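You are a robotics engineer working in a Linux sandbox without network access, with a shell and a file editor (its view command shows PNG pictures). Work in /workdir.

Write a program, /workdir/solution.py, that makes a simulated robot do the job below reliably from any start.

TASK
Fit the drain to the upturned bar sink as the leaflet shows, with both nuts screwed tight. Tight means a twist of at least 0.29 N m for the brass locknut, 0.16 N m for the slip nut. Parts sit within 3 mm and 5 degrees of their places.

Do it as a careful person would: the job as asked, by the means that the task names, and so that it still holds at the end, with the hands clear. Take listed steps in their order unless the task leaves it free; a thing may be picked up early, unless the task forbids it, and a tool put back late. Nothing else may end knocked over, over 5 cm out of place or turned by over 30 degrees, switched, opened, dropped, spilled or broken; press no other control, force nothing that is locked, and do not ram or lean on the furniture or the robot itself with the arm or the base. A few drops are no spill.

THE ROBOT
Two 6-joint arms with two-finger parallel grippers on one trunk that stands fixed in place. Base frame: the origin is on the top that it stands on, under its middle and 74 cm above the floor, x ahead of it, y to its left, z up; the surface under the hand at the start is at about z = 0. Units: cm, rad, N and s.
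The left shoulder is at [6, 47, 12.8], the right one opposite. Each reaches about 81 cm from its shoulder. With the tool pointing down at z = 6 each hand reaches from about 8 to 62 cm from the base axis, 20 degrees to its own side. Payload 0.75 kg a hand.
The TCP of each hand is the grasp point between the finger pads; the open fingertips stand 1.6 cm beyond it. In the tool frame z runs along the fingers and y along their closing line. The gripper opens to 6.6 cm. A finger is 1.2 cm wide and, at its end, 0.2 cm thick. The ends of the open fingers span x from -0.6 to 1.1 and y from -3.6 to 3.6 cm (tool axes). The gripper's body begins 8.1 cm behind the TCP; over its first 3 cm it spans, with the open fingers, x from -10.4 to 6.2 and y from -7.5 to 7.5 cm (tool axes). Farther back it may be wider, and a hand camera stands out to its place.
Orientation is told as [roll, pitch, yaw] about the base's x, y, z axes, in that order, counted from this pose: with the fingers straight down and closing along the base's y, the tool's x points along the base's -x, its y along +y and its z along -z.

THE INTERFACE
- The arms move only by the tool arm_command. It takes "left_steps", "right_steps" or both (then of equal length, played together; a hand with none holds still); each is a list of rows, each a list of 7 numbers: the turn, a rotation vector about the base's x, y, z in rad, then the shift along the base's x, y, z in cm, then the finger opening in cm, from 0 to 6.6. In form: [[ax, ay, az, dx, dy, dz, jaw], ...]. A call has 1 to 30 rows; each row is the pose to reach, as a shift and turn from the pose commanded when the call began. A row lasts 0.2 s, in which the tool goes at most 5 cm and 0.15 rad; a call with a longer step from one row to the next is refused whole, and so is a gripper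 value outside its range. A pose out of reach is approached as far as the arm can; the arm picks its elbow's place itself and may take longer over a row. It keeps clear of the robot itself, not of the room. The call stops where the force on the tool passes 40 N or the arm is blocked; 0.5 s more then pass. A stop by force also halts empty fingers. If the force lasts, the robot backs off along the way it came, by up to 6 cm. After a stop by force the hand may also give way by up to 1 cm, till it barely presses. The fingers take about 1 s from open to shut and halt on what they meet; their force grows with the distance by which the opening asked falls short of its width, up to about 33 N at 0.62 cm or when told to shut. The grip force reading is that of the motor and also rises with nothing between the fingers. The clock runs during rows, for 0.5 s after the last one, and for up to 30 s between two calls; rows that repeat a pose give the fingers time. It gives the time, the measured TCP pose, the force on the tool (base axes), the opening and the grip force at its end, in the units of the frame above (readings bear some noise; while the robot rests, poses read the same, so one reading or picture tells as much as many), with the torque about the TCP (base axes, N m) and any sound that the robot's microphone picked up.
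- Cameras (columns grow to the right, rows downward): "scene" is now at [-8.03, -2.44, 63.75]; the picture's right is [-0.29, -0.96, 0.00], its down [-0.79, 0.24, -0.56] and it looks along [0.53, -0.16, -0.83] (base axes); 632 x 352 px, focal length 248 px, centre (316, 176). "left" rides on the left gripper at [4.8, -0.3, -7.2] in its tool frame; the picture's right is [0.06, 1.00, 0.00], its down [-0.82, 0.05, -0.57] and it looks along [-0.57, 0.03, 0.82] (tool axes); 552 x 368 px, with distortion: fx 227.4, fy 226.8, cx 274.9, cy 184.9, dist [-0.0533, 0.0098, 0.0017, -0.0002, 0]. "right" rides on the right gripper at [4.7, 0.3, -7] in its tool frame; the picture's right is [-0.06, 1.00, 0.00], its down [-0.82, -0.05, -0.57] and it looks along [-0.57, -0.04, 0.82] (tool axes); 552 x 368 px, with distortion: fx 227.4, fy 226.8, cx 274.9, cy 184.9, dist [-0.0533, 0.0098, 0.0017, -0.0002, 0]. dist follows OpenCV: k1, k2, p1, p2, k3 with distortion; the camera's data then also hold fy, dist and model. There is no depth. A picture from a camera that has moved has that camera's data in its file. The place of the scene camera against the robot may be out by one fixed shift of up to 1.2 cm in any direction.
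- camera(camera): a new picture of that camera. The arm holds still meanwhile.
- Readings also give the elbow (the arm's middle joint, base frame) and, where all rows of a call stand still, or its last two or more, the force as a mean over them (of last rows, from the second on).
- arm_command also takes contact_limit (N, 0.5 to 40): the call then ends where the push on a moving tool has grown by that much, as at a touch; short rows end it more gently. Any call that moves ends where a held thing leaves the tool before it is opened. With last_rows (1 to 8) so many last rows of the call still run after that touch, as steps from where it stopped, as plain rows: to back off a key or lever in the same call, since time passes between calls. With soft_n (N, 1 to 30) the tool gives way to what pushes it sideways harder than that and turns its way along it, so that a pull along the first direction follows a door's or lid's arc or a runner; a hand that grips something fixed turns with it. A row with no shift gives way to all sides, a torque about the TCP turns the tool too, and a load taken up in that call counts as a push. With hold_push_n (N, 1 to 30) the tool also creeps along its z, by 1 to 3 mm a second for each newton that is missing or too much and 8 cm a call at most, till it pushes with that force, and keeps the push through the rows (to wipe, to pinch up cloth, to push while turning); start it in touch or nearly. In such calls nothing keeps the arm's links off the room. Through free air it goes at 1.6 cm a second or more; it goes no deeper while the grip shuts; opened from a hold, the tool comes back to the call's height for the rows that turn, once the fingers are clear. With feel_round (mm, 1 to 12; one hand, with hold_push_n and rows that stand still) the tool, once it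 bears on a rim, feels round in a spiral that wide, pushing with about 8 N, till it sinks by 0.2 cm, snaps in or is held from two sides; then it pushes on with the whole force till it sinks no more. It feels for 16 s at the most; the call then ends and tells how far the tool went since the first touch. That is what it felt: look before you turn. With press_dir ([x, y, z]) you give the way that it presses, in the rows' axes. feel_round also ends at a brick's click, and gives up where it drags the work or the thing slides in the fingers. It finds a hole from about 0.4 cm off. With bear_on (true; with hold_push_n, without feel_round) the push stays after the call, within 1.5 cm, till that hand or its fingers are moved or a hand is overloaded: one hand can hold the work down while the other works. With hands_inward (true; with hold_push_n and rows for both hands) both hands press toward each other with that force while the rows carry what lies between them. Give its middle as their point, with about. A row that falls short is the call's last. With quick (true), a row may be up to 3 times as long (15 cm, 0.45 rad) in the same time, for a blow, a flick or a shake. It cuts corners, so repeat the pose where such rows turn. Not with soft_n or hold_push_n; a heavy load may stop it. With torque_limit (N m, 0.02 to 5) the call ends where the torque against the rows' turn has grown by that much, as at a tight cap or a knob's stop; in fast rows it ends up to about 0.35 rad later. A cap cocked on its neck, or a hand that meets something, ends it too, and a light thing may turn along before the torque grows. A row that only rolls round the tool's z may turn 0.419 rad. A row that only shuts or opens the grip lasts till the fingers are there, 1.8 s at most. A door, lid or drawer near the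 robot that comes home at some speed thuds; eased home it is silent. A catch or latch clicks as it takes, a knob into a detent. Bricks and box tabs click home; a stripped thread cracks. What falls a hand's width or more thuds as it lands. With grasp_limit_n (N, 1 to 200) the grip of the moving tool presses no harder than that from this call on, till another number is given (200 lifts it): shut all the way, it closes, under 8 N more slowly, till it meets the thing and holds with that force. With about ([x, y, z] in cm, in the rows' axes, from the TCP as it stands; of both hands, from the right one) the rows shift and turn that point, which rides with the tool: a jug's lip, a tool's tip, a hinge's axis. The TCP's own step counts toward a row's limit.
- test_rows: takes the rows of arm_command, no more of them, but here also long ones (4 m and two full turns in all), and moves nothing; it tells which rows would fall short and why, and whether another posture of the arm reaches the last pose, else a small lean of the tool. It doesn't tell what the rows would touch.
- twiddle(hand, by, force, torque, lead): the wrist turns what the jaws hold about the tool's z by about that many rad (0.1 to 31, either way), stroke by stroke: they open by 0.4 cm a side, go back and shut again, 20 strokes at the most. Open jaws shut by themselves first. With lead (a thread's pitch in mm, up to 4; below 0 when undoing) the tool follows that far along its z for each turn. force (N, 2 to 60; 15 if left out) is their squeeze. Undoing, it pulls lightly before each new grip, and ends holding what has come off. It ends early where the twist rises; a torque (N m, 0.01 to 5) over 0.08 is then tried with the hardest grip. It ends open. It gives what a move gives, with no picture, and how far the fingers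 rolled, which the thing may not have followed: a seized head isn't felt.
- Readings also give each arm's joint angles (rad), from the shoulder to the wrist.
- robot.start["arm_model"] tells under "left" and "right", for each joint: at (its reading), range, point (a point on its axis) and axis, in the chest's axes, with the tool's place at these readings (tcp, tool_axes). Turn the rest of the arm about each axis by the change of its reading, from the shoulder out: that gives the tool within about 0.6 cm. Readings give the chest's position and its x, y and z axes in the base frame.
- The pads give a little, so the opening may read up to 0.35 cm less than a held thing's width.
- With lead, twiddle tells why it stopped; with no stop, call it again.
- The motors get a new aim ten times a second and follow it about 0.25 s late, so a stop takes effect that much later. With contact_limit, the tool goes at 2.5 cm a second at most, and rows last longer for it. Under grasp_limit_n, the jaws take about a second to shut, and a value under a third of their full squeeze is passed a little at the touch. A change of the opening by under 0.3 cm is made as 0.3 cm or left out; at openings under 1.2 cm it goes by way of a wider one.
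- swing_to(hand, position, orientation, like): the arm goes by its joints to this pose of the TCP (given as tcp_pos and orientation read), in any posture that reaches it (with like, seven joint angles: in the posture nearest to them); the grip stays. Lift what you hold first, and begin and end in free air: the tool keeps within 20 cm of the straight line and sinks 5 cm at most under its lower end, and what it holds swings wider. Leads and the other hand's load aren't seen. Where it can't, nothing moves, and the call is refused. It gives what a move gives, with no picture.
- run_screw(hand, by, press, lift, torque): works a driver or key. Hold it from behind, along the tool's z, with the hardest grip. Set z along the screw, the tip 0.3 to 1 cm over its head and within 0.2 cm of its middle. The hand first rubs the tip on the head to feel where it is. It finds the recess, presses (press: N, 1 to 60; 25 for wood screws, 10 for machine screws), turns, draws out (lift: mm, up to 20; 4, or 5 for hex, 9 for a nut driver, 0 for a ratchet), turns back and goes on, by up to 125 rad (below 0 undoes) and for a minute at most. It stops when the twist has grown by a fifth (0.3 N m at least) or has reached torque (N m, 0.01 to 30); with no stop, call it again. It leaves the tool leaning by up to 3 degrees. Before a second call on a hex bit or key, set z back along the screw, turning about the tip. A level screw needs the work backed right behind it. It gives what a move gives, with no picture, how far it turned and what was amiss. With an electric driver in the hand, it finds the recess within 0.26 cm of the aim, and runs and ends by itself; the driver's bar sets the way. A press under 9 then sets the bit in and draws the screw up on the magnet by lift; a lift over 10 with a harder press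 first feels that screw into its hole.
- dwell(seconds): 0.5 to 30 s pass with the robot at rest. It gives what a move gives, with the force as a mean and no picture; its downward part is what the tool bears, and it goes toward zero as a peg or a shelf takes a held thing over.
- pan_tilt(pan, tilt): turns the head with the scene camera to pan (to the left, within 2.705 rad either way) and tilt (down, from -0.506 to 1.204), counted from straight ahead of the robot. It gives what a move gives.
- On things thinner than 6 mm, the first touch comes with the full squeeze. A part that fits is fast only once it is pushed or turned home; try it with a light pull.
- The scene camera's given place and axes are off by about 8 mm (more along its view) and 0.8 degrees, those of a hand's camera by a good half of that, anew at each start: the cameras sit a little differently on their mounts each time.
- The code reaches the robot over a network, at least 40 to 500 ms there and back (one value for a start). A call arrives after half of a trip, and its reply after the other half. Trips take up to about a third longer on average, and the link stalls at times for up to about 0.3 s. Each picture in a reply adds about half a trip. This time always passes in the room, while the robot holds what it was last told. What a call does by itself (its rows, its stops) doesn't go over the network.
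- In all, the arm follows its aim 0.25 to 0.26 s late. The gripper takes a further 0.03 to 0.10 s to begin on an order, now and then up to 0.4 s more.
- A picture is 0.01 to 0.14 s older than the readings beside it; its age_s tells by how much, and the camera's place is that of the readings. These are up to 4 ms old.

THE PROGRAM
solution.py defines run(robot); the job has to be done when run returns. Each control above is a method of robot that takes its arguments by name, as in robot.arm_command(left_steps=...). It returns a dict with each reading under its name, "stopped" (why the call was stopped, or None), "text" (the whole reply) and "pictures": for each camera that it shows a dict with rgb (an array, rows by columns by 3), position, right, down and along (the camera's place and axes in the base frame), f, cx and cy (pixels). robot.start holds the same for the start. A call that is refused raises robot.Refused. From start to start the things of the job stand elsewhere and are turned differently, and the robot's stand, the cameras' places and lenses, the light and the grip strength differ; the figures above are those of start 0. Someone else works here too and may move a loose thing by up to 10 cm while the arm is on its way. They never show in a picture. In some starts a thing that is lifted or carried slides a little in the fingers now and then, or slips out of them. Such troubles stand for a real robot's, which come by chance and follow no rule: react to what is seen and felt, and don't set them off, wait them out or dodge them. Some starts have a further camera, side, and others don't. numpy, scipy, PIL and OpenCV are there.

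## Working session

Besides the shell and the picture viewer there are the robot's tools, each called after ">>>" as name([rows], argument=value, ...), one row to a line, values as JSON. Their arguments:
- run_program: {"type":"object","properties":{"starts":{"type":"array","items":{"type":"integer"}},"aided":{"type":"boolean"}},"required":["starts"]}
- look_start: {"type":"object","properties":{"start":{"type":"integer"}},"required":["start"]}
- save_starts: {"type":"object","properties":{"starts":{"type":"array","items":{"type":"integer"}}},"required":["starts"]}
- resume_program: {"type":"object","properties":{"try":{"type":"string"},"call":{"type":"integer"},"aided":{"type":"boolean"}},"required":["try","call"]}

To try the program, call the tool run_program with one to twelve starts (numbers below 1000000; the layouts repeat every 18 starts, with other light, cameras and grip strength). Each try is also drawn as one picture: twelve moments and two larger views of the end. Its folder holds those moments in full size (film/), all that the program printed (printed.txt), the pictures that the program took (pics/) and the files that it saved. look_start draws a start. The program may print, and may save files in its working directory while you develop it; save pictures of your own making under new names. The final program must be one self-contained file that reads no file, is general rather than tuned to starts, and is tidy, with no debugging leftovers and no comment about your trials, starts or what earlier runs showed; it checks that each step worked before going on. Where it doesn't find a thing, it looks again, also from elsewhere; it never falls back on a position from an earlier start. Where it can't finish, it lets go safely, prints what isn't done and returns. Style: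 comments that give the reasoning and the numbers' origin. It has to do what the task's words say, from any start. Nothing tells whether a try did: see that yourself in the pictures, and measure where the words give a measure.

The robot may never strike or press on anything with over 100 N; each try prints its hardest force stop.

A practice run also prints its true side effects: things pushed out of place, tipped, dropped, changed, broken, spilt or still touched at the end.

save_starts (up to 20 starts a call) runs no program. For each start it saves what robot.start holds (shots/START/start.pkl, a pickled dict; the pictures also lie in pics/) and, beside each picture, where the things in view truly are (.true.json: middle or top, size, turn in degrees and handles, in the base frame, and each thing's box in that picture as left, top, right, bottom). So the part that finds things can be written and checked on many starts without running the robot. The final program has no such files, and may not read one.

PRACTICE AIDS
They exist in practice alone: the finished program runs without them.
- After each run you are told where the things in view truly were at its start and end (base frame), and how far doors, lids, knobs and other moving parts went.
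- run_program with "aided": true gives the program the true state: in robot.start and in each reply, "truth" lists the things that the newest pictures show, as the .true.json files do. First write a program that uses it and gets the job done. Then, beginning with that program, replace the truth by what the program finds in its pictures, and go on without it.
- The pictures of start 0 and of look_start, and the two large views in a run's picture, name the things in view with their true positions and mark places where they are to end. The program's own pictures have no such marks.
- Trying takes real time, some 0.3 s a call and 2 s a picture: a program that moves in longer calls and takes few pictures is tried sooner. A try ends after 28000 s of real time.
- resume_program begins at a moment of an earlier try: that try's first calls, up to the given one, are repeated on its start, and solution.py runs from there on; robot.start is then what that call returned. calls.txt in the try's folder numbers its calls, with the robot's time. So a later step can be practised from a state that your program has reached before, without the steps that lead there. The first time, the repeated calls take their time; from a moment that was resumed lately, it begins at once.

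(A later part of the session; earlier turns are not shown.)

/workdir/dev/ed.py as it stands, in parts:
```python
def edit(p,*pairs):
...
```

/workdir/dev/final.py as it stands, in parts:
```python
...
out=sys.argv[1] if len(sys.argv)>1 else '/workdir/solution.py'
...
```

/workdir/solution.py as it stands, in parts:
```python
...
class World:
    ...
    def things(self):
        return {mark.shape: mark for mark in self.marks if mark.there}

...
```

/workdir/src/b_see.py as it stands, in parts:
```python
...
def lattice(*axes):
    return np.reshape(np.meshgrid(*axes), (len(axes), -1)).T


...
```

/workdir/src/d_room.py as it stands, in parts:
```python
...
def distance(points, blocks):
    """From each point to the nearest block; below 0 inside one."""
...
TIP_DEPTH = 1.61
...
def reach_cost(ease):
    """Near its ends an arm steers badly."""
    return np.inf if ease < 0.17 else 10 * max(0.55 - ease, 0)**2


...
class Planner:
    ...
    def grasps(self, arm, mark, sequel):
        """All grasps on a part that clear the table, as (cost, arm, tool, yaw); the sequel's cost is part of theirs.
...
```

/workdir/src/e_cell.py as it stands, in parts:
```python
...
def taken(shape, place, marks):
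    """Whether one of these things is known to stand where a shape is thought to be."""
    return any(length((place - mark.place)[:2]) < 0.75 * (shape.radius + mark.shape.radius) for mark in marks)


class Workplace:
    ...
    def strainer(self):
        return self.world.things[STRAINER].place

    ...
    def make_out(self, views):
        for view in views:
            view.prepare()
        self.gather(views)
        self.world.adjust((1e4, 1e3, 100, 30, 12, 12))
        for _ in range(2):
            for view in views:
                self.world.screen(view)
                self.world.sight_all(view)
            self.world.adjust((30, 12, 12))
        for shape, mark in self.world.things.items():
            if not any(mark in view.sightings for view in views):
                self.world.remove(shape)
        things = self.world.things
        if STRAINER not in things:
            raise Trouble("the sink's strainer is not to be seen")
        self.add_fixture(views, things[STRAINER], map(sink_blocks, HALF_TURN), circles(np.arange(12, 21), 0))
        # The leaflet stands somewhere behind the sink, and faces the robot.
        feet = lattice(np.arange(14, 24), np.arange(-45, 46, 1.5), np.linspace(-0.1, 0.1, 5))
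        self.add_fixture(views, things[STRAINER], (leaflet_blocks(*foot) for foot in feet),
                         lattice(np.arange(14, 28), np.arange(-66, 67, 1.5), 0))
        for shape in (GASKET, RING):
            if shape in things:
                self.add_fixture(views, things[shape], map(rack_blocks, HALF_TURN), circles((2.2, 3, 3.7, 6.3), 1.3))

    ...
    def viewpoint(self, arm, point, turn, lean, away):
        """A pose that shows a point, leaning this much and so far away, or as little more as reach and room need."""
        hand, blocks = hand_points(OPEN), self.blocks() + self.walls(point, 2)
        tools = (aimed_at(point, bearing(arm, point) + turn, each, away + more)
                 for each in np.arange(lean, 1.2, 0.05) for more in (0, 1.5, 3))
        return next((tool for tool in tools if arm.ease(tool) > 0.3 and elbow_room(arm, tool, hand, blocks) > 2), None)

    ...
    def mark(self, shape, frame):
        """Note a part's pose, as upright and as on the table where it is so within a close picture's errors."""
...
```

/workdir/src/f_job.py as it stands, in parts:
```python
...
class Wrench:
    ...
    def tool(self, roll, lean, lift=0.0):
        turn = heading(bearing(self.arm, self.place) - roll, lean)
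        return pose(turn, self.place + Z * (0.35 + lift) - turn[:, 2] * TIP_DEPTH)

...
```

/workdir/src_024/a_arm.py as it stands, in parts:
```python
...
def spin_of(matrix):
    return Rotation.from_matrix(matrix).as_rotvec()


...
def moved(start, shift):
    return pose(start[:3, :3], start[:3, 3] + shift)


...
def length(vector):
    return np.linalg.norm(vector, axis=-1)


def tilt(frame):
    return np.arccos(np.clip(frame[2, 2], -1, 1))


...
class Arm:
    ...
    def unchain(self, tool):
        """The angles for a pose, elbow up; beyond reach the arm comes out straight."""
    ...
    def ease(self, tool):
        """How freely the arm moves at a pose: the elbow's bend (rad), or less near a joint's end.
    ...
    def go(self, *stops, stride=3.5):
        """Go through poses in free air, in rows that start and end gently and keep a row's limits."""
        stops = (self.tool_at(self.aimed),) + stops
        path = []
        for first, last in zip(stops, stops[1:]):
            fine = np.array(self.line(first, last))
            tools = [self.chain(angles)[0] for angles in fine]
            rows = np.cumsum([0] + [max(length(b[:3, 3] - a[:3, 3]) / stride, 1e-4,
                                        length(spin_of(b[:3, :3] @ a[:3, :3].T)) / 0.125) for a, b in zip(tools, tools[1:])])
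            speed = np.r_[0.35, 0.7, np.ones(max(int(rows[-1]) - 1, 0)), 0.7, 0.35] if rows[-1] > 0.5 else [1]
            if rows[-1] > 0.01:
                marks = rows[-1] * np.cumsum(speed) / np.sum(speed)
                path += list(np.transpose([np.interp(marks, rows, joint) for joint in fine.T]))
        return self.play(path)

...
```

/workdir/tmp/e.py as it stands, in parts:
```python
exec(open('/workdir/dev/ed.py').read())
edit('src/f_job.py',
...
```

```bash
cd /workdir && cat src/f_job.py src/g_run.py; cat dev/hooks.py
```

```text
# ----------------------------------------------------------------------- job

GOES = 15
# What it costs to set a part down and take it again, in the planner's terms.
DETOUR = 3


class Load:
    """A part in a hand, and its pose in the tool's axes."""

    def __init__(self, arm, task, held):
        self.arm, self.task, self.shape, self.held = arm, task, task.shape, held
        self.gripped_turn = held[:3, :3]

    @property
    def frame(self):
        return self.arm.tool @ self.held

    @property
    def pinched(self):
        """Whether the jaws stand at the part's width; the pads give by up to 0.35 cm, and nuts have corners."""
        return -0.6 < self.arm.reading("opening") - self.task.width < 0.4


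class Wrench:
    """A hand astride a nut, which it turns about the nut's upright axis; a growing roll screws it down."""

    def __init__(self, arm, place):
        self.arm, self.place, self.roll, self.lean = arm, place.copy(), 0.0, 0.0
        self.sweep, self.brisk = 1.5, 0.4
        # A hand that cannot stand upright here leans, and then the whole arm has to swing round the nut.
        while self.lean < 0.6 and min(arm.ease(self.tool(roll, self.lean)) for roll in (-self.sweep, self.sweep)) < 0.24:
            self.lean, self.sweep, self.brisk = self.lean + 0.05, 1.0, 0.13

    def tool(self, roll, lean, lift=0.0):
        turn = heading(bearing(self.arm, self.place) - roll, lean)
        return pose(turn, self.place + Z * (0.35 + lift) - turn[:, 2] * TIP_DEPTH)

    def way_in(self, clear):
        """Poses that bring the open fingers from a clear height to the nut: leaning, which reaches farther."""
        above = self.tool(0, max(self.lean, 0.5), 1.6)
        return [backed(above, clear), above, self.tool(0, max(self.lean, 0.15), 1.4), self.tool(0, self.lean)]

    def leave(self, clear):
        for tool in self.way_in(clear)[-2::-1]:
            self.arm.nudge(tool, stride=1.0)

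    def turn(self, roll, step):
        rolls = np.linspace(self.roll, roll, int(np.ceil(abs(roll - self.roll) / step)) + 1)
        through = self.arm.play([self.arm.centred(self.tool(each, self.lean)) for each in rolls])
        self.roll = roll if through else spin_of(self.tool(0, self.lean)[:3, :3] @ self.arm.tool[:3, :3].T)[2]
        note("turn", self.roll, "lag", self.arm.aimed[5] - self.arm.angles[5], self.arm.reading("wrist_torque"), self.arm.reading("contact_force"), self.arm.tool[:3, 3] - self.tool(self.roll, self.lean)[:3, 3], self.arm.reading("opening"))

    def tighten(self, twist):
        """Turn in short steps for the rest of a stroke.  Tells whether the nut came to bear the twist."""
        # The wrist's own friction is up to 0.1 N m of the reading, and single readings chatter.
        least, borne, step = twist + 0.15, 0, 0.15
        while self.roll < self.sweep + 0.3 * (borne > 0):
            self.turn(self.roll + step, 0.05)
            torque = self.arm.reading("wrist_torque")[2]
            borne = borne + 1 if torque > least else 0
            if borne == 4:
                return True
            # Shorter steps once the nut bites, and next to none when it bears half as much again.
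            step = 0.15 if torque < 0.22 else 0.05 if torque < 1.5 * least else 0.004
        return False


def persist(step, *arguments):
    """Do a step; after a mishap, have another go from how things then stand."""
    for attempt in range(GOES):
        try:
            return step(*arguments)
        except Mishap as mishap:
            note("MISHAP", mishap)
            if attempt == GOES - 1:
                raise Trouble(f"{mishap}, and {GOES} goes have not helped") from None
            print(f"Going at it again: {mishap}.")


class Job(Workplace):
    def __init__(self, robot):
        super().__init__(robot)
        self.last_seen, self.failed, self.puts = {}, {shape: [] for shape in PARTS}, Counter()

    def prepare(self):
        self.survey()
        for arm in self.arms[::-1]:
            persist(self.study_strainer, arm)
        # Nothing is put on before all the parts are known to be there.
        for shape in PARTS:
            if shape not in self.world.things:
                persist(self.hunt, shape, self.strainer * [1, 1, 0])

    def fit(self, task):
        """Bring one part to its place."""
        shape = task.shape
        if self.load and not self.load.pinched:
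            self.lose()
        if not self.load:
            if shape not in self.world.things:
                self.hunt(shape, self.last_seen[shape])
            frame = self.world.things[shape].frame
            if self.seated(task, frame, task.rest):
                return
            self.pick(CUP_BY_FLANGE if shape is CUP and tilt(frame) > 2.6 else task)
        arm = self.load.arm
        self.put()
        frame = persist(self.examine, arm, task, task.rest)
        if frame is None:
            self.world.remove(shape)
            raise Mishap(f"the {shape.name} is not on the strainer")
        if not self.seated(task, frame, task.rest):
            # The locknut looks the same from both sides, but upside down it slides past its thread.
            inverted = shape is LOCKNUT and frame[2, 3] < self.strainer[2] + task.rest - 0.45
            frame = shape.reverse(frame) if inverted else frame
            self.world.add(shape, frame[:3, 3], (1, 1, 1), frame[:3, :3])
            raise Mishap(f"the {shape.name} " + ("is upside down" if inverted else "does not sit in its place"))

    def lose(self):
        self.last_seen[self.load.shape] = self.load.frame[:3, 3] * [1, 1, 0]
        self.load = None

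    def sight_part(self, view, mark):
        """A part's pose by a close picture, or None if it is not there as marked."""
        shape = mark.shape
        if mark in view.sightings:
            return pose(place=self.world.local_place(view, mark))
        # The two ends of a part that lies on its side are easily taken for one another.
        ends = [mark.frame] + [shape.reverse(mark.frame)] * (mark.fallen and shape.two_ended)
        found = [view.find_tipped(shape, inverse(view.camera) @ end, 1.0) for end in ends]
        note("ends", [each and (each.conviction, (view.camera @ each.frame)[:3, 2]) for each in found])
        best = max(filter(None, found), key=lambda each: each.conviction + 0.04 * (each is found[0]), default=None)
        if best is None:
            return None
        frame = view.camera @ best.frame
        # A part that has left its mark may be moving still, so it is looked at anew.
        if stray(mark.frame, frame, shape) > (1.2 if mark.fallen else 0.5) or best is not found[0]:
            self.mark(shape, frame)
            raise Mishap(f"the {shape.name} does not lie as it seemed to")
        return frame

    def planner(self, task, mark=None):
        walls = self.walls(mark.drum[:3], mark.drum[3]) if mark else self.walls(self.strainer, 0)
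        return Planner(task, self.strainer, self.blocks(but=mark) + walls)

    def choose_grasp(self, task, mark):
        """A grasp with which the part can be put on; or else one with which it can be laid down in a better way."""
        planner, failed = self.planner(task, mark), self.failed[task.shape]
        cost, *grasp = planner.best_grasp(self.arms, mark, planner.delivery, failed)
        if cost > DETOUR + 1:
            other_cost, *other = planner.best_grasp(self.arms, mark, planner.stopover, failed)
            note("detour?", cost, other_cost)
            if other_cost + DETOUR < cost:
                return other
        if cost == np.inf:
            raise Trouble(f"no hand can take the {task.shape.name} where it lies")
        note("cost", cost)
        return grasp

    def pick(self, task):
        shape, mark = task.shape, self.world.things[task.shape]
        arm, held, yaw, opening = self.choose_grasp(task, mark)
        note("plan", shape.name, mark.place, arm.side, np.arctan2(*inverse(held)[::2, 2] * [1, -1]), yaw, opening, tilt(mark.frame))
        grasp, clear = grasp_on(mark.frame, held, yaw), mark.top + STAND_OFF
        # It counts as failed until the part is in the fingers.
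        self.failed[shape].append(grasp[:3, :3])
        arm.jaw = opening
        self.travel(arm, backed(grasp, clear))
        view = self.look(arm)
        self.last_seen[shape] = mark.place.copy()
        frame = self.sight_part(view, mark)
        debug_view(view, [(shape, inverse(view.camera) @ (mark.frame if frame is None else frame))]) if frame is None or mark.fallen else None
        if frame is None:
            self.world.remove(shape)
            self.failed[shape].clear()
            self.follow_up(view, shape)
            raise Mishap(f"the {shape.name} is not where it was")
        self.tried[shape].clear()
        grasp = grasp_on(frame, held, yaw)
        for tool, sideways, upward in ((backed(grasp, mark.top + 0.7), 0.07, 0.3), (grasp, 0.1, 0.1)):
            miss = arm.settle(tool, sideways, upward) if arm.nudge(tool) else np.ones(3)
            if length(miss[:2]) > 0.3 or abs(miss[2]) > upward + 0.25:
                note("miss", miss)
                arm.go(backed(grasp, clear), stride=1.5)
                arm.sure = False
                raise Mishap(f"the fingers did not get down to the {shape.name}")
        arm.set_jaw(0, task.force)
        note("grip", shape.name, miss, arm.tool[:3, 3] - grasp[:3, 3], arm.reading("opening"), arm.reading("grasp_force"))
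        self.world.remove(shape)
        load = Load(arm, task, held)
        if not load.pinched:
            arm.set_jaw(opening)
            arm.go(backed(grasp, clear), stride=1.5)
            raise Mishap(f"the fingers missed the {shape.name}")
        self.load = load
        self.failed[shape].clear()
        # Straight up if the arm can, since that is the way that brushes against nothing.
        lifted = moved(grasp, Z * (backed(grasp, clear) - grasp)[2, 3])
        arm.nudge(lifted if arm.ease(lifted) > 0.17 else backed(grasp, clear), stride=1.0)
        self.check_load(self.look(arm))

    def check_load(self, view):
        """Measure how the part sits in the fingers now.  Gives how far it has slid, in cm."""
        load, mount = self.load, self.load.arm.mount
        if not load.pinched:
            debug_view(view, [])
            raise Mishap(f"the {load.shape.name} slipped out of the fingers")
        sighting = view.find_held(load.shape, load.held, load.gripped_turn)
        debug_view(view, [(load.shape, sighting.frame if sighting else inverse(mount) @ load.held)])
        # Where the strainer hides the part, the jaws alone vouch for it.
        if sighting is None:
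            note("held not seen")
            return 0.0
        before, load.held = load.held, mount @ sighting.frame
        note("held", difference(before, load.held, load.shape), sighting.quality)
        return stray(before, load.held, load.shape)

    def put(self):
        load = self.load
        arm, task = load.arm, load.task
        base = self.world.things[task.base]
        cost, yaw = self.planner(task).delivery(arm, load.held)
        if cost == np.inf:
            self.set_down()
            raise Mishap(f"the {task.shape.name} had to be set down for a better grasp")
        # If the part has not gone on where the pictures say, try a little way round about.
        self.puts[task.shape] += 1
        offset = 0.12 * (self.puts[task.shape] > 2) * spin(Z * 2.1 * self.puts[task.shape]) @ X

        def over(height):
            return tool_for(load.held, np.r_[base.place[:2], self.strainer[2] + height] + offset, yaw)
        # First to one side, where the camera sees past the part to what it goes on.
        hover, aside = over(task.entry + HOVER), 0 if task.by_wall else task.shape.radius + 2.5
        try:
            self.travel(arm, max((moved(hover, hover[:3, 1] * side * aside) for side in (-1, 1)), key=arm.ease))
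            self.check_load(self.look(arm))
            note("axis", base.place, base in self.world.views[-1].sightings)
            if arm.ease(over(task.entry + HOVER)) < 0.12:
                raise Mishap(f"the {task.shape.name} has slid in the fingers")
            arm.nudge(over(task.entry + HOVER), stride=1.0)
            if not self.lower(over):
                arm.nudge(over(task.entry + HOVER))
                raise Mishap(f"the {task.shape.name} would not slide on")
        except Mishap:
            # A part that slips out right over its place has most likely dropped into it.
            if load.pinched or length((load.frame[:3, 3] - base.place)[:2]) > 2:
                raise
        arm.set_jaw(task.width + 0.6 if task.by_wall else task.opening)
        self.load = None
        self.last_seen[task.shape] = base.place * [1, 1, 0]
        self.world.add(task.shape, self.strainer + Z * task.rest, (0.15, 0.15, 0.3))
        # Out along the fingers till they are over everything; straight up where one of them is inside a ring.
        tool, clear = arm.tool, self.summit + 2
        arm.nudge(moved(tool, Z * (backed(tool, clear) - tool)[2, 3]) if task.by_wall else backed(tool, clear))

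    def lower(self, over):
        """Slide the held part down its axis in short steps.  Tells whether a picture then shows it all the way on."""
        load = self.load
        arm, task = load.arm, load.task
        top, loose = task.entry + 0.6, task.loose
        for _ in range(3):
            arm.nudge(over(top))
            arm.settle(over(top), upward=0.2)
            note("over", arm.tool[:3, 3] - over(top)[:3, 3])
            if self.check_load(self.look(arm, learn=False)) < 0.15:
                break
        if task.shape is WASHER:
            # It is no wider than the strainer's mouth, so the fingertips have to stop short of that.
            loose = max(loose, 0.1 - carry(inverse(load.held), TIP_CORNERS)[:, 2].min())
        for height in np.linspace(top, loose, int(np.ceil((top - loose) / 0.8)) + 1)[1:]:
            # Where it catches, it is rocked a little to each side.
            for rock in (0 * X, X, Y, -X, -Y):
                if not load.pinched:
                    raise Mishap(f"the {task.shape.name} slipped out of the fingers")
                if not arm.sure:
                    return False
                arm.nudge(moved(over(height), 0.15 * rock))
                miss = arm.settle(moved(over(height), 0.15 * rock), sideways=0.12, upward=0.25, goes=3)
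                note("down", height, miss, arm.reading("contact_force"))
                if miss[2] < 0.29:
                    break
            else:
                return False
        for _ in range(3):
            self.check_load(self.look(arm, learn=False))
            miss = load.frame[:3, 3] - (over(loose) @ load.held)[:3, 3]
            note("let go?", loose, miss, tilt(load.frame))
            # A part that has been pushed up in the fingers is caught; more pushing would squeeze it out.
            if miss[2] > 0.33 or not arm.sure:
                break
            if length(miss[:2]) < (0.15 if loose > -0.2 and task.shape is WASHER else 0.3) and tilt(load.frame) < 0.07:
                return True
            arm.nudge(over(loose))
            arm.settle(over(loose), sideways=0.07, upward=0.25, goes=3)
        return False

    def set_down(self):
        """Leave the held part on a free spot of the table, as nearly upright as the hand can."""
        load, arm, shape = self.load, self.load.arm, self.load.shape
        cost, tool = self.planner(load.task).stopover(arm, load.held)
        note("stopover", cost, (tool @ load.held)[:3, 3], tilt(tool @ load.held), np.pi - tilt(tool))
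        if cost == np.inf:
            raise Trouble(f"there is no way to set the {shape.name} down")
        frame, above = tool @ load.held, Z * (shape.top + shape.radius + 1)
        self.travel(arm, moved(tool, above))
        self.check_load(self.look(arm))
        tool = frame @ inverse(load.held)
        tool = moved(tool, Z * shortfall(tool, hand_points(load.task.opening)))
        if arm.nudge(tool, stride=1.0):
            arm.settle(tool, goes=3)
        arm.set_jaw(load.task.opening)
        self.lose()
        self.mark(shape, frame)
        tool = moved(tool, -1.5 * tool[:3, 2])
        for each in (tool, moved(tool, above)):
            arm.nudge(each, stride=1.0)

    def seated(self, task, frame, height):
        """The task's 3 mm and 5 degrees; sideways the strainer itself keeps a part that is down within 1.5 mm."""
        miss = frame[:3, 3] - self.strainer - Z * height
        # The rings are seen from farther off, and the cup and the locknut will show that they lie flat.
        return length(miss[:2]) < 0.35 and abs(miss[2]) < (0.45 if task.by_wall else 0.27) and tilt(frame) < 0.07

    def examine(self, arm, task, height):
        """The pose of a part on the sink, or None; if it does not seem seated, it is looked at from other sides too."""
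        shape, mark, best = task.shape, self.world.things[task.shape], (0, None)
        for turn, lean in ((0, 0.3), (0.5, 0.3), (-0.5, 0.3), (0, 0.7)):
            tool = self.viewpoint(arm, mark.place + Z * (shape.top if shape.top > 3 else 0), turn, lean, shape.close_up)
            if tool is None:
                continue
            arm.jaw = OPEN
            self.travel(arm, tool)
            view = self.look(arm)
            sighting = view.sightings.get(mark) or view.find_tipped(shape, inverse(view.camera) @ mark.frame, 0.9)
            debug_view(view, [(shape, sighting.frame if sighting else inverse(view.camera) @ mark.frame)])
            note("seat", shape.name, sighting and ((view.camera @ sighting.frame)[:3, 3] - self.strainer - Z * height, tilt(view.camera @ sighting.frame), sighting.quality, mark in view.sightings))
            if sighting and self.seated(task, view.camera @ sighting.frame, height):
                return view.camera @ sighting.frame
            if sighting and sighting.quality > best[0]:
                best = sighting.quality, view.camera @ sighting.frame
        return best[1]

    def screw(self, task):
        """Run a nut down its thread stroke by stroke, then tighten it."""
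        shape, mark = task.shape, self.world.things[task.shape]
        pitch, home, twist = task.thread
        # The nearer arm; of two that are about as near, the one that is already there.
        arm = min(self.arms, key=lambda each: length(each.shoulder - mark.place) + 0.02 * length(each.tool[:3, 3] - mark.place))
        wrench, clear = Wrench(arm, mark.place), self.summit + 2.5
        note("screw", arm.side, wrench.lean, arm.ease(wrench.tool(wrench.sweep, wrench.lean)))
        arm.jaw = OPEN
        self.travel(arm, wrench.way_in(clear)[0])
        wrench.place = self.world.local_place(self.look(arm), mark)
        for tool in wrench.way_in(clear)[1:]:
            arm.nudge(tool)
            miss = arm.settle(tool, goes=3)
            note("in", miss)
        if length(miss) > 0.4 or not arm.sure:
            wrench.leave(clear)
            raise Mishap(f"the fingers did not get astride the {shape.name}")
        heights, tight = [], False
        # It ends when the nut is tight, or when four strokes have not brought it down by one stroke's worth.
        while not tight and arm.sure and (len(heights) < 5 or heights[-5] - heights[-1] > pitch * wrench.sweep / np.pi):
            wrench.turn(-wrench.sweep, wrench.brisk)
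            view = self.look(arm, learn=False)
            sighting = view.find(shape, inverse(view.camera) @ pose(place=wrench.place), 0.3)
            if sighting:
                wrench.place[2] = (view.camera @ sighting.frame)[2, 3]
                note("nut", (view.camera @ sighting.frame)[:3, 3] - self.strainer, tilt(view.camera @ sighting.frame), sighting.quality)
            heights.append(max(wrench.place[2] - self.strainer[2], home - 0.2))
            # Briskly and with a light grip while the seat is surely some way off: the picture is good to 0.04 cm.
            free = min((heights[-1] - home - 0.06) / pitch * 2 * np.pi, 2 * wrench.sweep)
            if free > 0.5:
                arm.set_jaw(0, 12)
                wrench.turn(free - wrench.sweep, wrench.brisk)
            if wrench.roll < wrench.sweep - 0.2:
                arm.set_jaw(0)
                tight = wrench.tighten(twist)
            wrench.place[2] -= pitch * (wrench.roll + wrench.sweep) / (2 * np.pi)
            arm.set_jaw(OPEN)
        wrench.turn(0, wrench.brisk)
        wrench.leave(clear)
        self.world.add(shape, wrench.place, (0.3, 0.3, 0.3))
        if not tight:
            raise Mishap(f"the {shape.name} turns without coming tight")
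        frame = persist(self.examine, arm, task, home)
        if frame is None or not self.seated(task, frame, home):
            raise Trouble(f"the {shape.name} is tight, but is not seen at the end of its thread")

    def finish(self):
        """Let go of anything still held, and take both hands clear."""
        try:
            if self.load and self.load.pinched:
                self.set_down()
            self.load = None
            for arm in self.arms:
                if arm.jaw == 0:
                    arm.set_jaw(OPEN)
                self.park(arm)
        except Exception as trouble:
            print(f"The hands may not be clear: {trouble}.")


def run(robot):
    job = Job(robot)
    steps = [("find the parts", job.prepare)]
    for task in TASKS:
        steps.append((f"put on the {task.shape.name}", partial(persist, job.fit, task)))
        if task.thread:
            steps.append((f"screw the {task.shape.name} tight", partial(persist, job.screw, task)))
    for count, (name, step) in enumerate(steps):
        try:
            step()
        except Exception as trouble:
            # Whatever went wrong, the hands are still to be taken clear.
            print(f"Could not {name}: {trouble}.\nNot done: {', '.join(name for name, _ in steps[count:])}.")
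            break
    else:
        print("The drain is fitted: each part was seen in its place, and both nuts are tight.")
    job.finish()

# ------------------------------------------------------------------ dev hooks
import pickle,time,os,sys,traceback
np.set_printoptions(precision=3,suppress=True,linewidth=200)
T0=time.time(); NPIC=[0]; ROBOT=[None]
LOG=[None]
def log(*a):
    if LOG[0] is None: LOG[0]=sys.stdout if os.environ.get('OFFLINE') else open('log.txt','w')
    print(*a,file=LOG[0],flush=True)
def note(*a): log('  [c%d %ds]'%(ROBOT[0].calls,time.time()-T0),*[round(float(x),3) if isinstance(x,(float,np.floating)) else x for x in a])
def debug_view(view,items):
    im=cv2.resize(np.clip(255*(np.clip(view.image[:,:,::-1],0,255)/255.)**0.8,0,255).astype(np.uint8),None,fx=2,fy=2,interpolation=cv2.INTER_CUBIC)
    for shape,fr in items:
        for u in view.project(view.template(shape,fr,5)[0]): cv2.circle(im,tuple(int(a) for a in np.round((u+.5)*2-.5)),1,(0,255,0),-1)
    cv2.imwrite('dbg_%03d.jpg'%ROBOT[0].calls,im[::-1,::-1])
class Counted:
    def __init__(s,r,calls): s.r=r; s.calls=calls; s.start=r.start; s.Refused=r.Refused; s.truth={}; s.seen(r.start)
    def seen(s,reply):
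        for t in reply.get('truth') or []:
            o=s.truth.get(t['name'])
            if o and (np.linalg.norm(np.subtract(o['centre'],t['centre']))>0.8 or abs(o['tilt']-t['tilt'])>2): log('      truth c%d'%s.calls,t['name'],t['centre'],t['tilt'])
            elif o: continue
            s.truth[t['name']]=t
    def __getattr__(s,n):
        f=getattr(s.r,n)
        def g(**k):
            s.calls+=1; reply=f(**k); s.seen(reply)
            if reply.get('stopped') or 'out of reach' in reply.get('text',''): note('STOPPED',n,reply.get('stopped'),reply['text'][:300].replace('\n',' | '))
            return reply
        return g
NAMED={k:v for k,v in list(globals().items()) if isinstance(v,Shape) or isinstance(v,type) and v.__module__==Shape.__module__}
NAMED.update(sink_blocks='sink_blocks',rack_blocks='rack_blocks',flange=CUP_BY_FLANGE)
NAMED.update({'task%d'%i:t for i,t in enumerate(TASKS)})
class P(pickle.Pickler):
    def persistent_id(s,o):
        if o is ROBOT[0]: return 'robot'
        if isinstance(o,(Shape,type,Task)):
            for k,v in NAMED.items():
                if v is o: return k
class U(pickle.Unpickler):
    def persistent_load(s,k): return ROBOT[0] if k=='robot' else NAMED[k]
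def save(job,tag):
    for v in job.world.views: v.forget()
    for a in job.arms: a.reply={k:v for k,v in a.reply.items() if k!='pictures'}
    with open('ck_%s.pkl'%tag,'wb') as f: P(f).dump((job,ROBOT[0].calls))
    note('CHECKPOINT',tag)
def begin(robot,path=None):
    ROBOT[0]=Counted(robot,0)
    if path is None: return Job(ROBOT[0])
    job,ROBOT[0].calls=U(open('/workdir/runs/'+path,'rb')).load()
    for m in job.world.marks:
        if not hasattr(m,'turn'): m.turn,m.fallen=np.eye(3),False
    job.fixtures=[f if len(f)==2 else (f[1],globals()[f[0]](f[2])) for f in job.fixtures]
    if not hasattr(job,'tried'): job.tried={s:[] for s in PARTS}
    if not hasattr(job,'failed'): job.failed={s:[] for s in PARTS}
    return job
def report(job):
    for sh,m in job.world.things.items(): note(sh.name,m.place,sum(m in v.sightings for v in job.world.views))
def report(job):
    for sh,m in job.world.things.items(): note(sh.name,m.place,sum(m in v.sightings for v in job.world.views))
def work(job,first=0,screwed=True):
    try:
        for k,task in list(enumerate(TASKS))[first:]:
            if k>first or screwed:
                persist(job.fit,task); save(job,'%d'%(k+1))
            if task.thread: persist(job.screw,task); save(job,'%ds'%(k+1))
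        print('ALL DONE'); note('ALL DONE')
    except Trouble as t:
        print('TROUBLE',t); note('TROUBLE',t); save(job,'trouble')
    job.finish()
```

```bash
cd /workdir && awk 'length>120{print FILENAME":"FNR": "length}' /tmp/final_try.py | wc -l; awk 'length>120{print FNR": "length": "$0}' /tmp/final_try.py; sed -n 246,258p src/b_see.py
```

```text
16
265: 125:                                         length(spin_of(b[:3, :3] @ a[:3, :3].T)) / 0.125) for a, b in zip(tools, tools[1:])])
407: 123:         """Points on the faces that the eye sees, and just beside the body.  Inner walls lie in shade, and are left out."""
701: 125:         masks = np.dstack([self.colours[shape.colour or "steel"], 0.55 * (1 - self.colours["table"])]) * self.free[..., None]
1038: 124:     return np.array([(x, side * min(opening / 2 + y, 7.5), TIP_DEPTH - up) for up in (0, 1, 2.5, 4.5, 7) for side in (-1, 1)
1166: 121:             places = lattice(np.arange(12, self.strainer[0] + 12, 2), np.arange(14, 56, 2) * np.sign(arm.shoulder[1]), 0)
1167: 126:             merits = np.minimum(distance(places, self.blocks), 12) - 0.5 * np.abs(length((places - arm.shoulder)[:, :2]) - 32)
1223: 123:                 cost = 3 * (np.pi - tilt(tool))**2 + reach_cost(arm.ease(tool)) + 0.03 * arm.unchain(tool)[5]**2 + 3 * lift
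1243: 130:         grasps = [each for arm in arms if length((mark.place - arm.shoulder)[:2]) < 80 for each in self.grasps(arm, mark, sequel)]
1383: 122:                 evidence = sum(sighting.merit**2 / (1 + ((at[2] - shape.rest) / 3)**4) for sighting, at in group.values())
1388: 122:             if evidence > 0.08 and shape not in self.world.things and not taken(shape, place, self.world.things.values()):
1394: 126:         """Note what stands by a mark: of some sets of blocks, the one that covers just the points that are not bare table."""
1440: 126:         """Inspect the place where a picture most likely shows a part, each go from a new side.  Tells whether it is there."""
1484: 124:             tools = (self.viewpoint(arm, point, turn, 0.15, shape.close_up) for turn in (first_turn, -0.8, 0, 1.6, -1.6, 3))
1495: 121:         """Mark a part just as a close picture shows it near a point: upright, propped up, on its side or upside down."""
1607: 121:         while self.lean < 0.6 and min(arm.ease(self.tool(roll, self.lean)) for roll in (-self.sweep, self.sweep)) < 0.24:
1904: 128:         arm = min(self.arms, key=lambda each: length(each.shoulder - mark.place) + 0.02 * length(each.tool[:3, 3] - mark.place))
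        sight = middle / length(middle)
        right = np.cross(Y, sight) / length(np.cross(Y, sight))
        # Steps that shift the outline by 1.5 pixels, sideways or by its change of size.
        step = 1.5 * length(middle) / self.focal[0]
        across, along = steps_within(sideways, step), steps_within(deep, step * length(middle) / shape.radius)
        return self.best_shift(shape, guess, lattice(across, across, along) @ [right, np.cross(sight, right), sight])

    def find_edges(self, pixels, normals, reach):
        """Along each normal, the nearest strong edge: its distance and strength (0: none)."""
        steps = np.arange(-reach - 1.5, reach + 1.6, 0.5)
        beside = normals[:, ::-1] * [1, -1]
        lines = pixels[:, None] + steps[:, None] * normals[:, None]
        profile = np.mean([sample(self.image, lines + side * beside[:, None], cv2.INTER_CUBIC)
```

```bash
cd /workdir && cp -r src src_026 && python3 - <<'EOF'
exec(open('/workdir/dev/ed.py').read())
edit('src/a_arm.py',
('''            rows = np.cumsum([0] + [max(length(b[:3, 3] - a[:3, 3]) / stride, 1e-4,
                                        length(spin_of(b[:3, :3] @ a[:3, :3].T)) / 0.125) for a, b in zip(tools, tools[1:])])
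''','''            rows = np.cumsum([0] + [max(length(b[:3, 3] - a[:3, 3]) / stride, 1e-4,
                                        length(spin_of(b[:3, :3] @ a[:3, :3].T)) / 0.125)
                                    for a, b in zip(tools, tools[1:])])
'''))
edit('src/b_see.py',
('''"""Points on the faces that the eye sees, and just beside the body.  Inner walls lie in shade, and are left out."""''',
 '''"""Points on the faces that the eye sees, and just beside the body; not on inner walls, which lie in shade."""'''),
('''        masks = np.dstack([self.colours[shape.colour or "steel"], 0.55 * (1 - self.colours["table"])]) * self.free[..., None]
''','''        masks = np.dstack([self.colours[shape.colour or "steel"], 0.55 * (1 - self.colours["table"])])
        masks *= self.free[..., None]
'''))
edit('src/d_room.py',
('''    return np.array([(x, side * min(opening / 2 + y, 7.5), TIP_DEPTH - up) for up in (0, 1, 2.5, 4.5, 7) for side in (-1, 1)
''','''    return np.array([(x, side * min(opening / 2 + y, 7.5), TIP_DEPTH - up)
                     for up in (0, 1, 2.5, 4.5, 7) for side in (-1, 1)
'''),
('''            places = lattice(np.arange(12, self.strainer[0] + 12, 2), np.arange(14, 56, 2) * np.sign(arm.shoulder[1]), 0)
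            merits = np.minimum(distance(places, self.blocks), 12) - 0.5 * np.abs(length((places - arm.shoulder)[:, :2]) - 32)
''','''            side = np.sign(arm.shoulder[1])
            places = lattice(np.arange(12, self.strainer[0] + 12, 2), side * np.arange(14, 56, 2), 0)
            reaches = length((places - arm.shoulder)[:, :2])
            merits = np.minimum(distance(places, self.blocks), 12) - 0.5 * np.abs(reaches - 32)
'''),
('''                cost = 3 * (np.pi - tilt(tool))**2 + reach_cost(arm.ease(tool)) + 0.03 * arm.unchain(tool)[5]**2 + 3 * lift
                yield crossing + onward + cost, arm, moved(tool, Z * lift), yaw
''','''                cost = 3 * (np.pi - tilt(tool))**2 + reach_cost(arm.ease(tool)) + 0.03 * arm.unchain(tool)[5]**2
                yield crossing + onward + cost + 3 * lift, arm, moved(tool, Z * lift), yaw
'''),
('''        grasps = [each for arm in arms if length((mark.place - arm.shoulder)[:2]) < 80 for each in self.grasps(arm, mark, sequel)]
''','''        grasps = [each for arm in arms if length((mark.place - arm.shoulder)[:2]) < 80
                  for each in self.grasps(arm, mark, sequel)]
'''))
edit('src/e_cell.py',
('''                evidence = sum(sighting.merit**2 / (1 + ((at[2] - shape.rest) / 3)**4) for sighting, at in group.values())
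''','''                evidence = sum(each.merit**2 / (1 + ((at[2] - shape.rest) / 3)**4) for each, at in group.values())
'''),
('''            if evidence > 0.08 and shape not in self.world.things and not taken(shape, place, self.world.things.values()):
''','''            things = self.world.things
            if evidence > 0.08 and shape not in things and not taken(shape, place, things.values()):
'''),
('''"""Note what stands by a mark: of some sets of blocks, the one that covers just the points that are not bare table."""''',
 '''"""Note what stands by a mark: the set of blocks that best covers just those points that are not bare table."""'''),
('''"""Inspect the place where a picture most likely shows a part, each go from a new side.  Tells whether it is there."""''',
 '''"""Inspect where a picture most likely shows a part, each go from a new side.  Tells whether it is there."""'''),
('''            tools = (self.viewpoint(arm, point, turn, 0.15, shape.close_up) for turn in (first_turn, -0.8, 0, 1.6, -1.6, 3))
''','''            turns = (first_turn, -0.8, 0, 1.6, -1.6, 3)
            tools = (self.viewpoint(arm, point, turn, 0.15, shape.close_up) for turn in turns)
'''),
('''"""Mark a part just as a close picture shows it near a point: upright, propped up, on its side or upside down."""''',
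 '''"""Mark a part as a close picture shows it near a point: upright, propped up, on its side or upside down."""'''))
edit('src/f_job.py',
('''        while self.lean < 0.6 and min(arm.ease(self.tool(roll, self.lean)) for roll in (-self.sweep, self.sweep)) < 0.24:
''','''        while self.lean < 0.6 and min(arm.ease(self.tool(end * self.sweep, self.lean)) for end in (-1, 1)) < 0.24:
'''),
('''        arm = min(self.arms, key=lambda each: length(each.shoulder - mark.place) + 0.02 * length(each.tool[:3, 3] - mark.place))
''','''        arm = min(self.arms, key=lambda each: length(each.shoulder - mark.place)
                  + 0.02 * length(each.tool[:3, 3] - mark.place))
'''))
EOF
python3 dev/final.py; awk 'length>120{print FNR": "length": "$0}' solution.py; grep -n -i "trial\|start [0-9]\|earlier run\|debug\|tuned" solution.py
```

```text
unused ['run']
undefined []
lines 1983 long []
```

>>> run_program(starts=[126,127,128,129,130,131,132,133,134,135,136,137])

```text
start 126: the program ran to its end; ended at 843 s after 477 calls; force stops 0; side effects: none; picture: runs/027_start126/film.png
truly, at the start (base frame, cm): rubber gasket middle [27.0, 22.5, 1.8], turned -90.0 degrees; friction ring middle [42.0, 22.5, 1.7], turned -90.0 degrees; pressure cup middle [43.6, -35.3, 2.6], turned -83.0 degrees; sealing washer middle [17.9, -35.7, 0.8], turned 71.0 degrees; flanged tailpiece middle [38.9, -48.8, 4.0], turned 68.0 degrees; brass locknut middle [30.1, -33.8, 0.6], turned -110.0 degrees; slip nut middle [34.8, 33.9, 0.8], turned -61.0 degrees
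truly, at the end (base frame, cm): rubber gasket middle [32.4, -5.1, 11.4], turned -102.0 degrees; friction ring middle [32.4, -5.1, 11.7], turned -103.0 degrees; pressure cup middle [32.5, -5.0, 14.4], turned -43.0 degrees; flanged tailpiece middle [32.5, -4.9, 24.2], turned 125.0 degrees; brass locknut middle [32.5, -5.0, 17.5], turned -144.0 degrees; slip nut middle [32.5, -5.0, 20.1], turned -131.0 degrees; drain leaflet middle [61.9, 24.9, 13.3], turned -93.0 degrees
Going at it again: the pressure cup slipped out of the fingers.
The drain is fitted: each part was seen in its place, and both nuts are tight.

start 127: the program ran to its end; ended at 755 s after 445 calls; force stops 0; side effects: none; picture: runs/027_start127/film.png
truly, at the start (base frame, cm): rubber gasket middle [17.0, 27.5, 1.8], turned -90.0 degrees; friction ring middle [32.0, 27.5, 1.7], turned -90.0 degrees; pressure cup middle [40.9, -19.6, 2.6], turned -43.0 degrees; sealing washer middle [11.9, -22.0, 0.8], turned -1.0 degrees; flanged tailpiece middle [45.2, -35.7, 4.0], turned 119.0 degrees; brass locknut middle [23.3, -27.5, 0.6], turned 9.0 degrees; slip nut middle [24.4, 45.3, 0.8], turned 133.0 degrees; drain leaflet middle [50.3, 24.1, 13.3], turned -94.0 degrees
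truly, at the end (base frame, cm): rubber gasket middle [22.4, 0.0, 11.4], turned -179.0 degrees; friction ring middle [22.6, 0.0, 11.7], turned -161.0 degrees; pressure cup middle [22.5, -0.1, 14.4], turned -12.0 degrees; flanged tailpiece middle [22.5, 0.1, 24.2], turned 171.0 degrees; brass locknut middle [22.5, 0.0, 17.5], turned 6.0 degrees; slip nut middle [22.5, 0.0, 20.1], turned 150.0 degrees; drain leaflet middle [50.3, 24.1, 13.3], turned -94.0 degrees
Going at it again: the tailpiece is not where it was.
The drain is fitted: each part was seen in its place, and both nuts are tight.

start 128: the program ran to its end; ended at 738 s after 441 calls; force stops 0; side effects: none; picture: runs/027_start128/film.png
truly, at the start (base frame, cm): rubber gasket middle [17.0, 27.5, 1.8], turned -90.0 degrees; friction ring middle [32.0, 27.5, 1.7], turned -90.0 degrees; pressure cup middle [19.7, -35.9, 2.6], turned 156.0 degrees; sealing washer middle [30.6, -17.2, 0.8], turned -106.0 degrees; flanged tailpiece middle [43.8, -7.3, 4.0], turned 40.0 degrees; brass locknut middle [17.1, -22.8, 0.6], turned 73.0 degrees; slip nut middle [23.7, 40.3, 0.8], turned -77.0 degrees; drain leaflet middle [50.8, 22.9, 13.3], turned -91.0 degrees
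truly, at the end (base frame, cm): rubber gasket middle [22.5, 0.0, 11.4], turned -173.0 degrees; friction ring middle [22.5, 0.0, 11.7], turned -165.0 degrees; pressure cup middle [22.5, -0.1, 14.4], turned 67.0 degrees; flanged tailpiece middle [22.4, 0.0, 24.3], turned -40.0 degrees; brass locknut middle [22.5, 0.0, 17.5], turned -160.0 degrees; slip nut middle [22.5, 0.0, 20.1], turned -99.0 degrees; drain leaflet middle [50.8, 22.9, 13.3], turned -91.0 degrees
The drain is fitted: each part was seen in its place, and both nuts are tight.

start 129: the program ran to its end; ended at 656 s after 400 calls; force stops 0; side effects: none; picture: runs/027_start129/film.png
truly, at the start (base frame, cm): rubber gasket middle [27.0, 37.5, 1.8], turned -90.0 degrees; friction ring middle [42.0, 37.5, 1.7], turned -90.0 degrees; pressure cup middle [47.4, -21.0, 2.6], turned -122.0 degrees; sealing washer middle [17.7, -14.8, 0.8], turned -131.0 degrees; flanged tailpiece middle [34.1, -16.8, 4.0], turned 153.0 degrees; brass locknut middle [18.7, -24.9, 0.6], turned -167.0 degrees; slip nut middle [26.7, 54.3, 0.8], turned 70.0 degrees; drain leaflet middle [60.5, 35.9, 13.3], turned -86.0 degrees
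truly, at the end (base frame, cm): rubber gasket middle [32.4, 10.1, 11.4], turned -148.0 degrees; friction ring middle [32.5, 10.0, 11.7], turned -147.0 degrees; pressure cup middle [32.4, 10.1, 14.4], turned -116.0 degrees; flanged tailpiece middle [32.5, 10.0, 24.2], turned 142.0 degrees; brass locknut middle [32.5, 10.0, 17.5], turned 38.0 degrees; slip nut middle [32.5, 10.0, 20.1], turned 1.0 degrees; drain leaflet middle [60.5, 35.9, 13.3], turned -86.0 degrees
The drain is fitted: each part was seen in its place, and both nuts are tight.

start 130: the program ran to its end; ended at 772 s after 438 calls; force stops 0; side effects: none; picture: runs/027_start130/film.png
truly, at the start (base frame, cm): rubber gasket middle [22.0, 32.5, 1.8], turned -90.0 degrees; friction ring middle [37.0, 32.5, 1.7], turned -90.0 degrees; pressure cup middle [45.0, -19.8, 2.6], turned -42.0 degrees; sealing washer middle [21.5, -28.5, 0.8], turned -119.0 degrees; flanged tailpiece middle [32.5, -28.6, 4.0], turned -166.0 degrees; brass locknut middle [4.1, -10.0, 0.6], turned -54.0 degrees; slip nut middle [27.3, 49.8, 0.8], turned 137.0 degrees; drain leaflet middle [55.9, 39.7, 13.3], turned -90.0 degrees
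truly, at the end (base frame, cm): rubber gasket middle [27.5, 5.1, 11.4], turned -141.0 degrees; friction ring middle [27.5, 5.1, 11.7], turned -164.0 degrees; pressure cup middle [27.4, 5.0, 14.4], turned -4.0 degrees; flanged tailpiece middle [27.4, 5.0, 24.3], turned -120.0 degrees; brass locknut middle [27.5, 5.0, 17.5], turned -167.0 degrees; slip nut middle [27.5, 5.0, 20.1], turned 64.0 degrees; drain leaflet middle [55.9, 39.7, 13.3], turned -90.0 degrees
The drain is fitted: each part was seen in its place, and both nuts are tight.

start 131: the program ran to its end; ended at 878 s after 477 calls; force stops 0; side effects: none; picture: runs/027_start131/film.png
truly, at the start (base frame, cm): rubber gasket middle [22.0, 22.5, 1.8], turned -90.0 degrees; friction ring middle [37.0, 22.5, 1.7], turned -90.0 degrees; pressure cup middle [47.0, -42.2, 2.6], turned -79.0 degrees; sealing washer middle [29.1, -43.8, 0.8], turned 43.0 degrees; flanged tailpiece middle [47.0, -30.5, 4.0], turned 20.0 degrees; brass locknut middle [3.8, -16.9, 0.6], turned -9.0 degrees; slip nut middle [26.6, 38.7, 0.8], turned -130.0 degrees; drain leaflet middle [55.3, 30.1, 13.3], turned -92.0 degrees
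truly, at the end (base frame, cm): rubber gasket middle [27.5, -5.0, 11.4], turned 151.0 degrees; friction ring middle [27.6, -5.0, 11.7], turned -121.0 degrees; pressure cup middle [27.5, -5.1, 14.4], turned -22.0 degrees; flanged tailpiece middle [27.5, -5.0, 24.2], turned 69.0 degrees; brass locknut middle [27.5, -5.0, 17.5], turned -19.0 degrees; slip nut middle [27.5, -5.0, 20.1], turned -157.0 degrees; drain leaflet middle [55.3, 30.1, 13.3], turned -92.0 degrees
The drain is fitted: each part was seen in its place, and both nuts are tight.

start 132: the program ran to its end; ended at 785 s after 447 calls; force stops 0; side effects: none; picture: runs/027_start132/film.png
truly, at the start (base frame, cm): rubber gasket middle [22.0, 27.5, 1.8], turned -90.0 degrees; friction ring middle [37.0, 27.5, 1.7], turned -90.0 degrees; pressure cup middle [50.2, -13.3, 2.6], turned -147.0 degrees; sealing washer middle [17.3, -23.2, 0.8], turned 18.0 degrees; flanged tailpiece middle [41.2, -39.1, 4.0], turned -134.0 degrees; brass locknut middle [8.4, -31.2, 0.6], turned -169.0 degrees; slip nut middle [32.4, 40.9, 0.8], turned -170.0 degrees; drain leaflet middle [55.8, 27.9, 13.3], turned -86.0 degrees
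truly, at the end (base frame, cm): rubber gasket middle [27.5, 0.0, 11.4], turned -119.0 degrees; friction ring middle [27.4, 0.0, 11.7], turned -142.0 degrees; pressure cup middle [27.5, -0.1, 14.4], turned -122.0 degrees; flanged tailpiece middle [27.5, -0.1, 24.3], turned -83.0 degrees; brass locknut middle [27.5, 0.0, 17.5], turned 48.0 degrees; slip nut middle [27.5, 0.0, 20.1], turned 116.0 degrees; drain leaflet middle [55.8, 27.9, 13.3], turned -86.0 degrees
The drain is fitted: each part was seen in its place, and both nuts are tight.

start 133: the program ran to its end; ended at 691 s after 441 calls; force stops 0; side effects: none; picture: runs/027_start133/film.png
truly, at the start (base frame, cm): rubber gasket middle [22.0, 37.5, 1.8], turned -90.0 degrees; friction ring middle [37.0, 37.5, 1.7], turned -90.0 degrees; pressure cup middle [30.4, -20.8, 2.6], turned 50.0 degrees; sealing washer middle [47.2, 2.7, 0.8], turned 31.0 degrees; flanged tailpiece middle [16.9, -12.4, 4.0], turned 7.0 degrees; brass locknut middle [9.7, -25.0, 0.6], turned 50.0 degrees; slip nut middle [35.9, 58.5, 0.8], turned 119.0 degrees; drain leaflet middle [54.5, 34.9, 13.3], turned -89.0 degrees
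truly, at the end (base frame, cm): rubber gasket middle [27.6, 10.0, 11.4], turned -155.0 degrees; friction ring middle [27.5, 10.0, 11.7], turned -151.0 degrees; pressure cup middle [27.6, 10.1, 14.4], turned 109.0 degrees; flanged tailpiece middle [27.5, 9.9, 24.3], turned 43.0 degrees; brass locknut middle [27.5, 10.0, 17.5], turned 106.0 degrees; slip nut middle [27.5, 10.0, 20.1], turned 18.0 degrees; drain leaflet middle [54.5, 34.9, 13.3], turned -89.0 degrees
The drain is fitted: each part was seen in its place, and both nuts are tight.

start 134: the program ran to its end; ended at 713 s after 394 calls; force stops 0; side effects: none; picture: runs/027_start134/film.png
truly, at the start (base frame, cm): rubber gasket middle [22.0, 27.5, 1.8], turned -90.0 degrees; friction ring middle [37.0, 27.5, 1.7], turned -90.0 degrees; pressure cup middle [39.1, -33.2, 2.6], turned -142.0 degrees; sealing washer middle [2.2, -15.9, 0.8], turned -19.0 degrees; flanged tailpiece middle [40.1, -19.4, 4.0], turned 65.0 degrees; brass locknut middle [8.0, -32.8, 0.6], turned -150.0 degrees; slip nut middle [33.3, 48.8, 0.8], turned -49.0 degrees; drain leaflet middle [57.3, 20.7, 13.3], turned -90.0 degrees
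truly, at the end (base frame, cm): rubber gasket middle [27.4, 0.1, 11.4], turned 175.0 degrees; friction ring middle [27.5, 0.1, 11.7], turned -119.0 degrees; pressure cup middle [27.5, 0.0, 14.4], turned -96.0 degrees; sealing washer middle [27.5, 0.0, 20.1], turned -172.0 degrees; flanged tailpiece middle [27.5, 0.0, 24.3], turned -7.0 degrees; brass locknut middle [27.5, 0.0, 17.5], turned 69.0 degrees; slip nut middle [27.5, 0.0, 20.1], turned -85.0 degrees; drain leaflet middle [57.3, 20.7, 13.3], turned -90.0 degrees
The drain is fitted: each part was seen in its place, and both nuts are tight.

start 135: the program ran to its end; ended at 749 s after 446 calls; force stops 0; side effects: none; picture: runs/027_start135/film.png
truly, at the start (base frame, cm): rubber gasket middle [22.0, 27.5, 1.8], turned -90.0 degrees; friction ring middle [37.0, 27.5, 1.7], turned -90.0 degrees; pressure cup middle [51.6, -9.4, 2.6], turned -163.0 degrees; sealing washer middle [32.9, -25.2, 0.8], turned -62.0 degrees; flanged tailpiece middle [23.9, -39.0, 4.0], turned -14.0 degrees; slip nut middle [21.5, 41.5, 0.8], turned -22.0 degrees; drain leaflet middle [57.1, 23.8, 13.3], turned -88.0 degrees
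truly, at the end (base frame, cm): rubber gasket middle [27.4, 0.0, 11.4], turned 174.0 degrees; friction ring middle [27.4, 0.0, 11.7], turned -144.0 degrees; pressure cup middle [27.4, -0.1, 14.4], turned -138.0 degrees; flanged tailpiece middle [27.5, -0.1, 24.2], turned -4.0 degrees; brass locknut middle [27.5, 0.0, 17.5], turned -170.0 degrees; slip nut middle [27.5, 0.0, 20.1], turned 58.0 degrees; drain leaflet middle [57.1, 23.8, 13.3], turned -88.0 degrees
The drain is fitted: each part was seen in its place, and both nuts are tight.

start 136: the program ran to its end; ended at 1005 s after 504 calls; force stops 0; side effects: none; picture: runs/027_start136/film.png
truly, at the start (base frame, cm): rubber gasket middle [27.0, 27.5, 1.8], turned -90.0 degrees; friction ring middle [42.0, 27.5, 1.7], turned -90.0 degrees; pressure cup middle [50.9, -22.2, 2.6], turned -128.0 degrees; sealing washer middle [14.6, -23.8, 0.8], turned -66.0 degrees; flanged tailpiece middle [41.9, -45.5, 4.0], turned 65.0 degrees; brass locknut middle [31.4, -31.8, 0.6], turned -157.0 degrees; slip nut middle [39.4, 40.6, 0.8], turned -61.0 degrees
truly, at the end (base frame, cm): rubber gasket middle [32.5, 0.0, 11.4], turned -95.0 degrees; friction ring middle [32.5, 0.0, 11.7], turned -114.0 degrees; pressure cup middle [32.4, -0.1, 14.4], turned -97.0 degrees; flanged tailpiece middle [32.5, -0.1, 24.3], turned 131.0 degrees; brass locknut middle [32.5, 0.0, 17.5], turned -153.0 degrees; slip nut middle [32.5, 0.0, 20.1], turned -79.0 degrees; drain leaflet middle [60.8, 26.2, 13.3], turned -94.0 degrees
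Going at it again: the fingers did not get astride the slip nut.
The drain is fitted: each part was seen in its place, and both nuts are tight.

start 137: the program ran to its end; ended at 760 s after 469 calls; force stops 0; side effects: none; picture: runs/027_start137/film.png
truly, at the start (base frame, cm): rubber gasket middle [27.0, 22.5, 1.8], turned -90.0 degrees; friction ring middle [42.0, 22.5, 1.7], turned -90.0 degrees; pressure cup middle [50.3, -29.3, 2.6], turned 32.0 degrees; sealing washer middle [48.3, -46.7, 0.8], turned 79.0 degrees; flanged tailpiece middle [22.5, -26.1, 4.0], turned 33.0 degrees; brass locknut middle [30.9, -29.4, 0.6], turned -89.0 degrees; slip nut middle [43.7, 41.2, 0.8], turned 132.0 degrees; drain leaflet middle [61.6, 28.8, 13.3], turned -86.0 degrees
truly, at the end (base frame, cm): rubber gasket middle [32.5, -5.0, 11.4], turned -104.0 degrees; friction ring middle [32.5, -4.9, 11.7], turned -105.0 degrees; pressure cup middle [32.6, -5.1, 14.4], turned 69.0 degrees; flanged tailpiece middle [32.5, -5.0, 24.3], turned 9.0 degrees; brass locknut middle [32.5, -5.0, 17.5], turned 167.0 degrees; slip nut middle [32.5, -5.0, 20.1], turned -64.0 degrees; drain leaflet middle [61.6, 28.8, 13.3], turned -86.0 degrees
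The drain is fitted: each part was seen in its place, and both nuts are tight.
```

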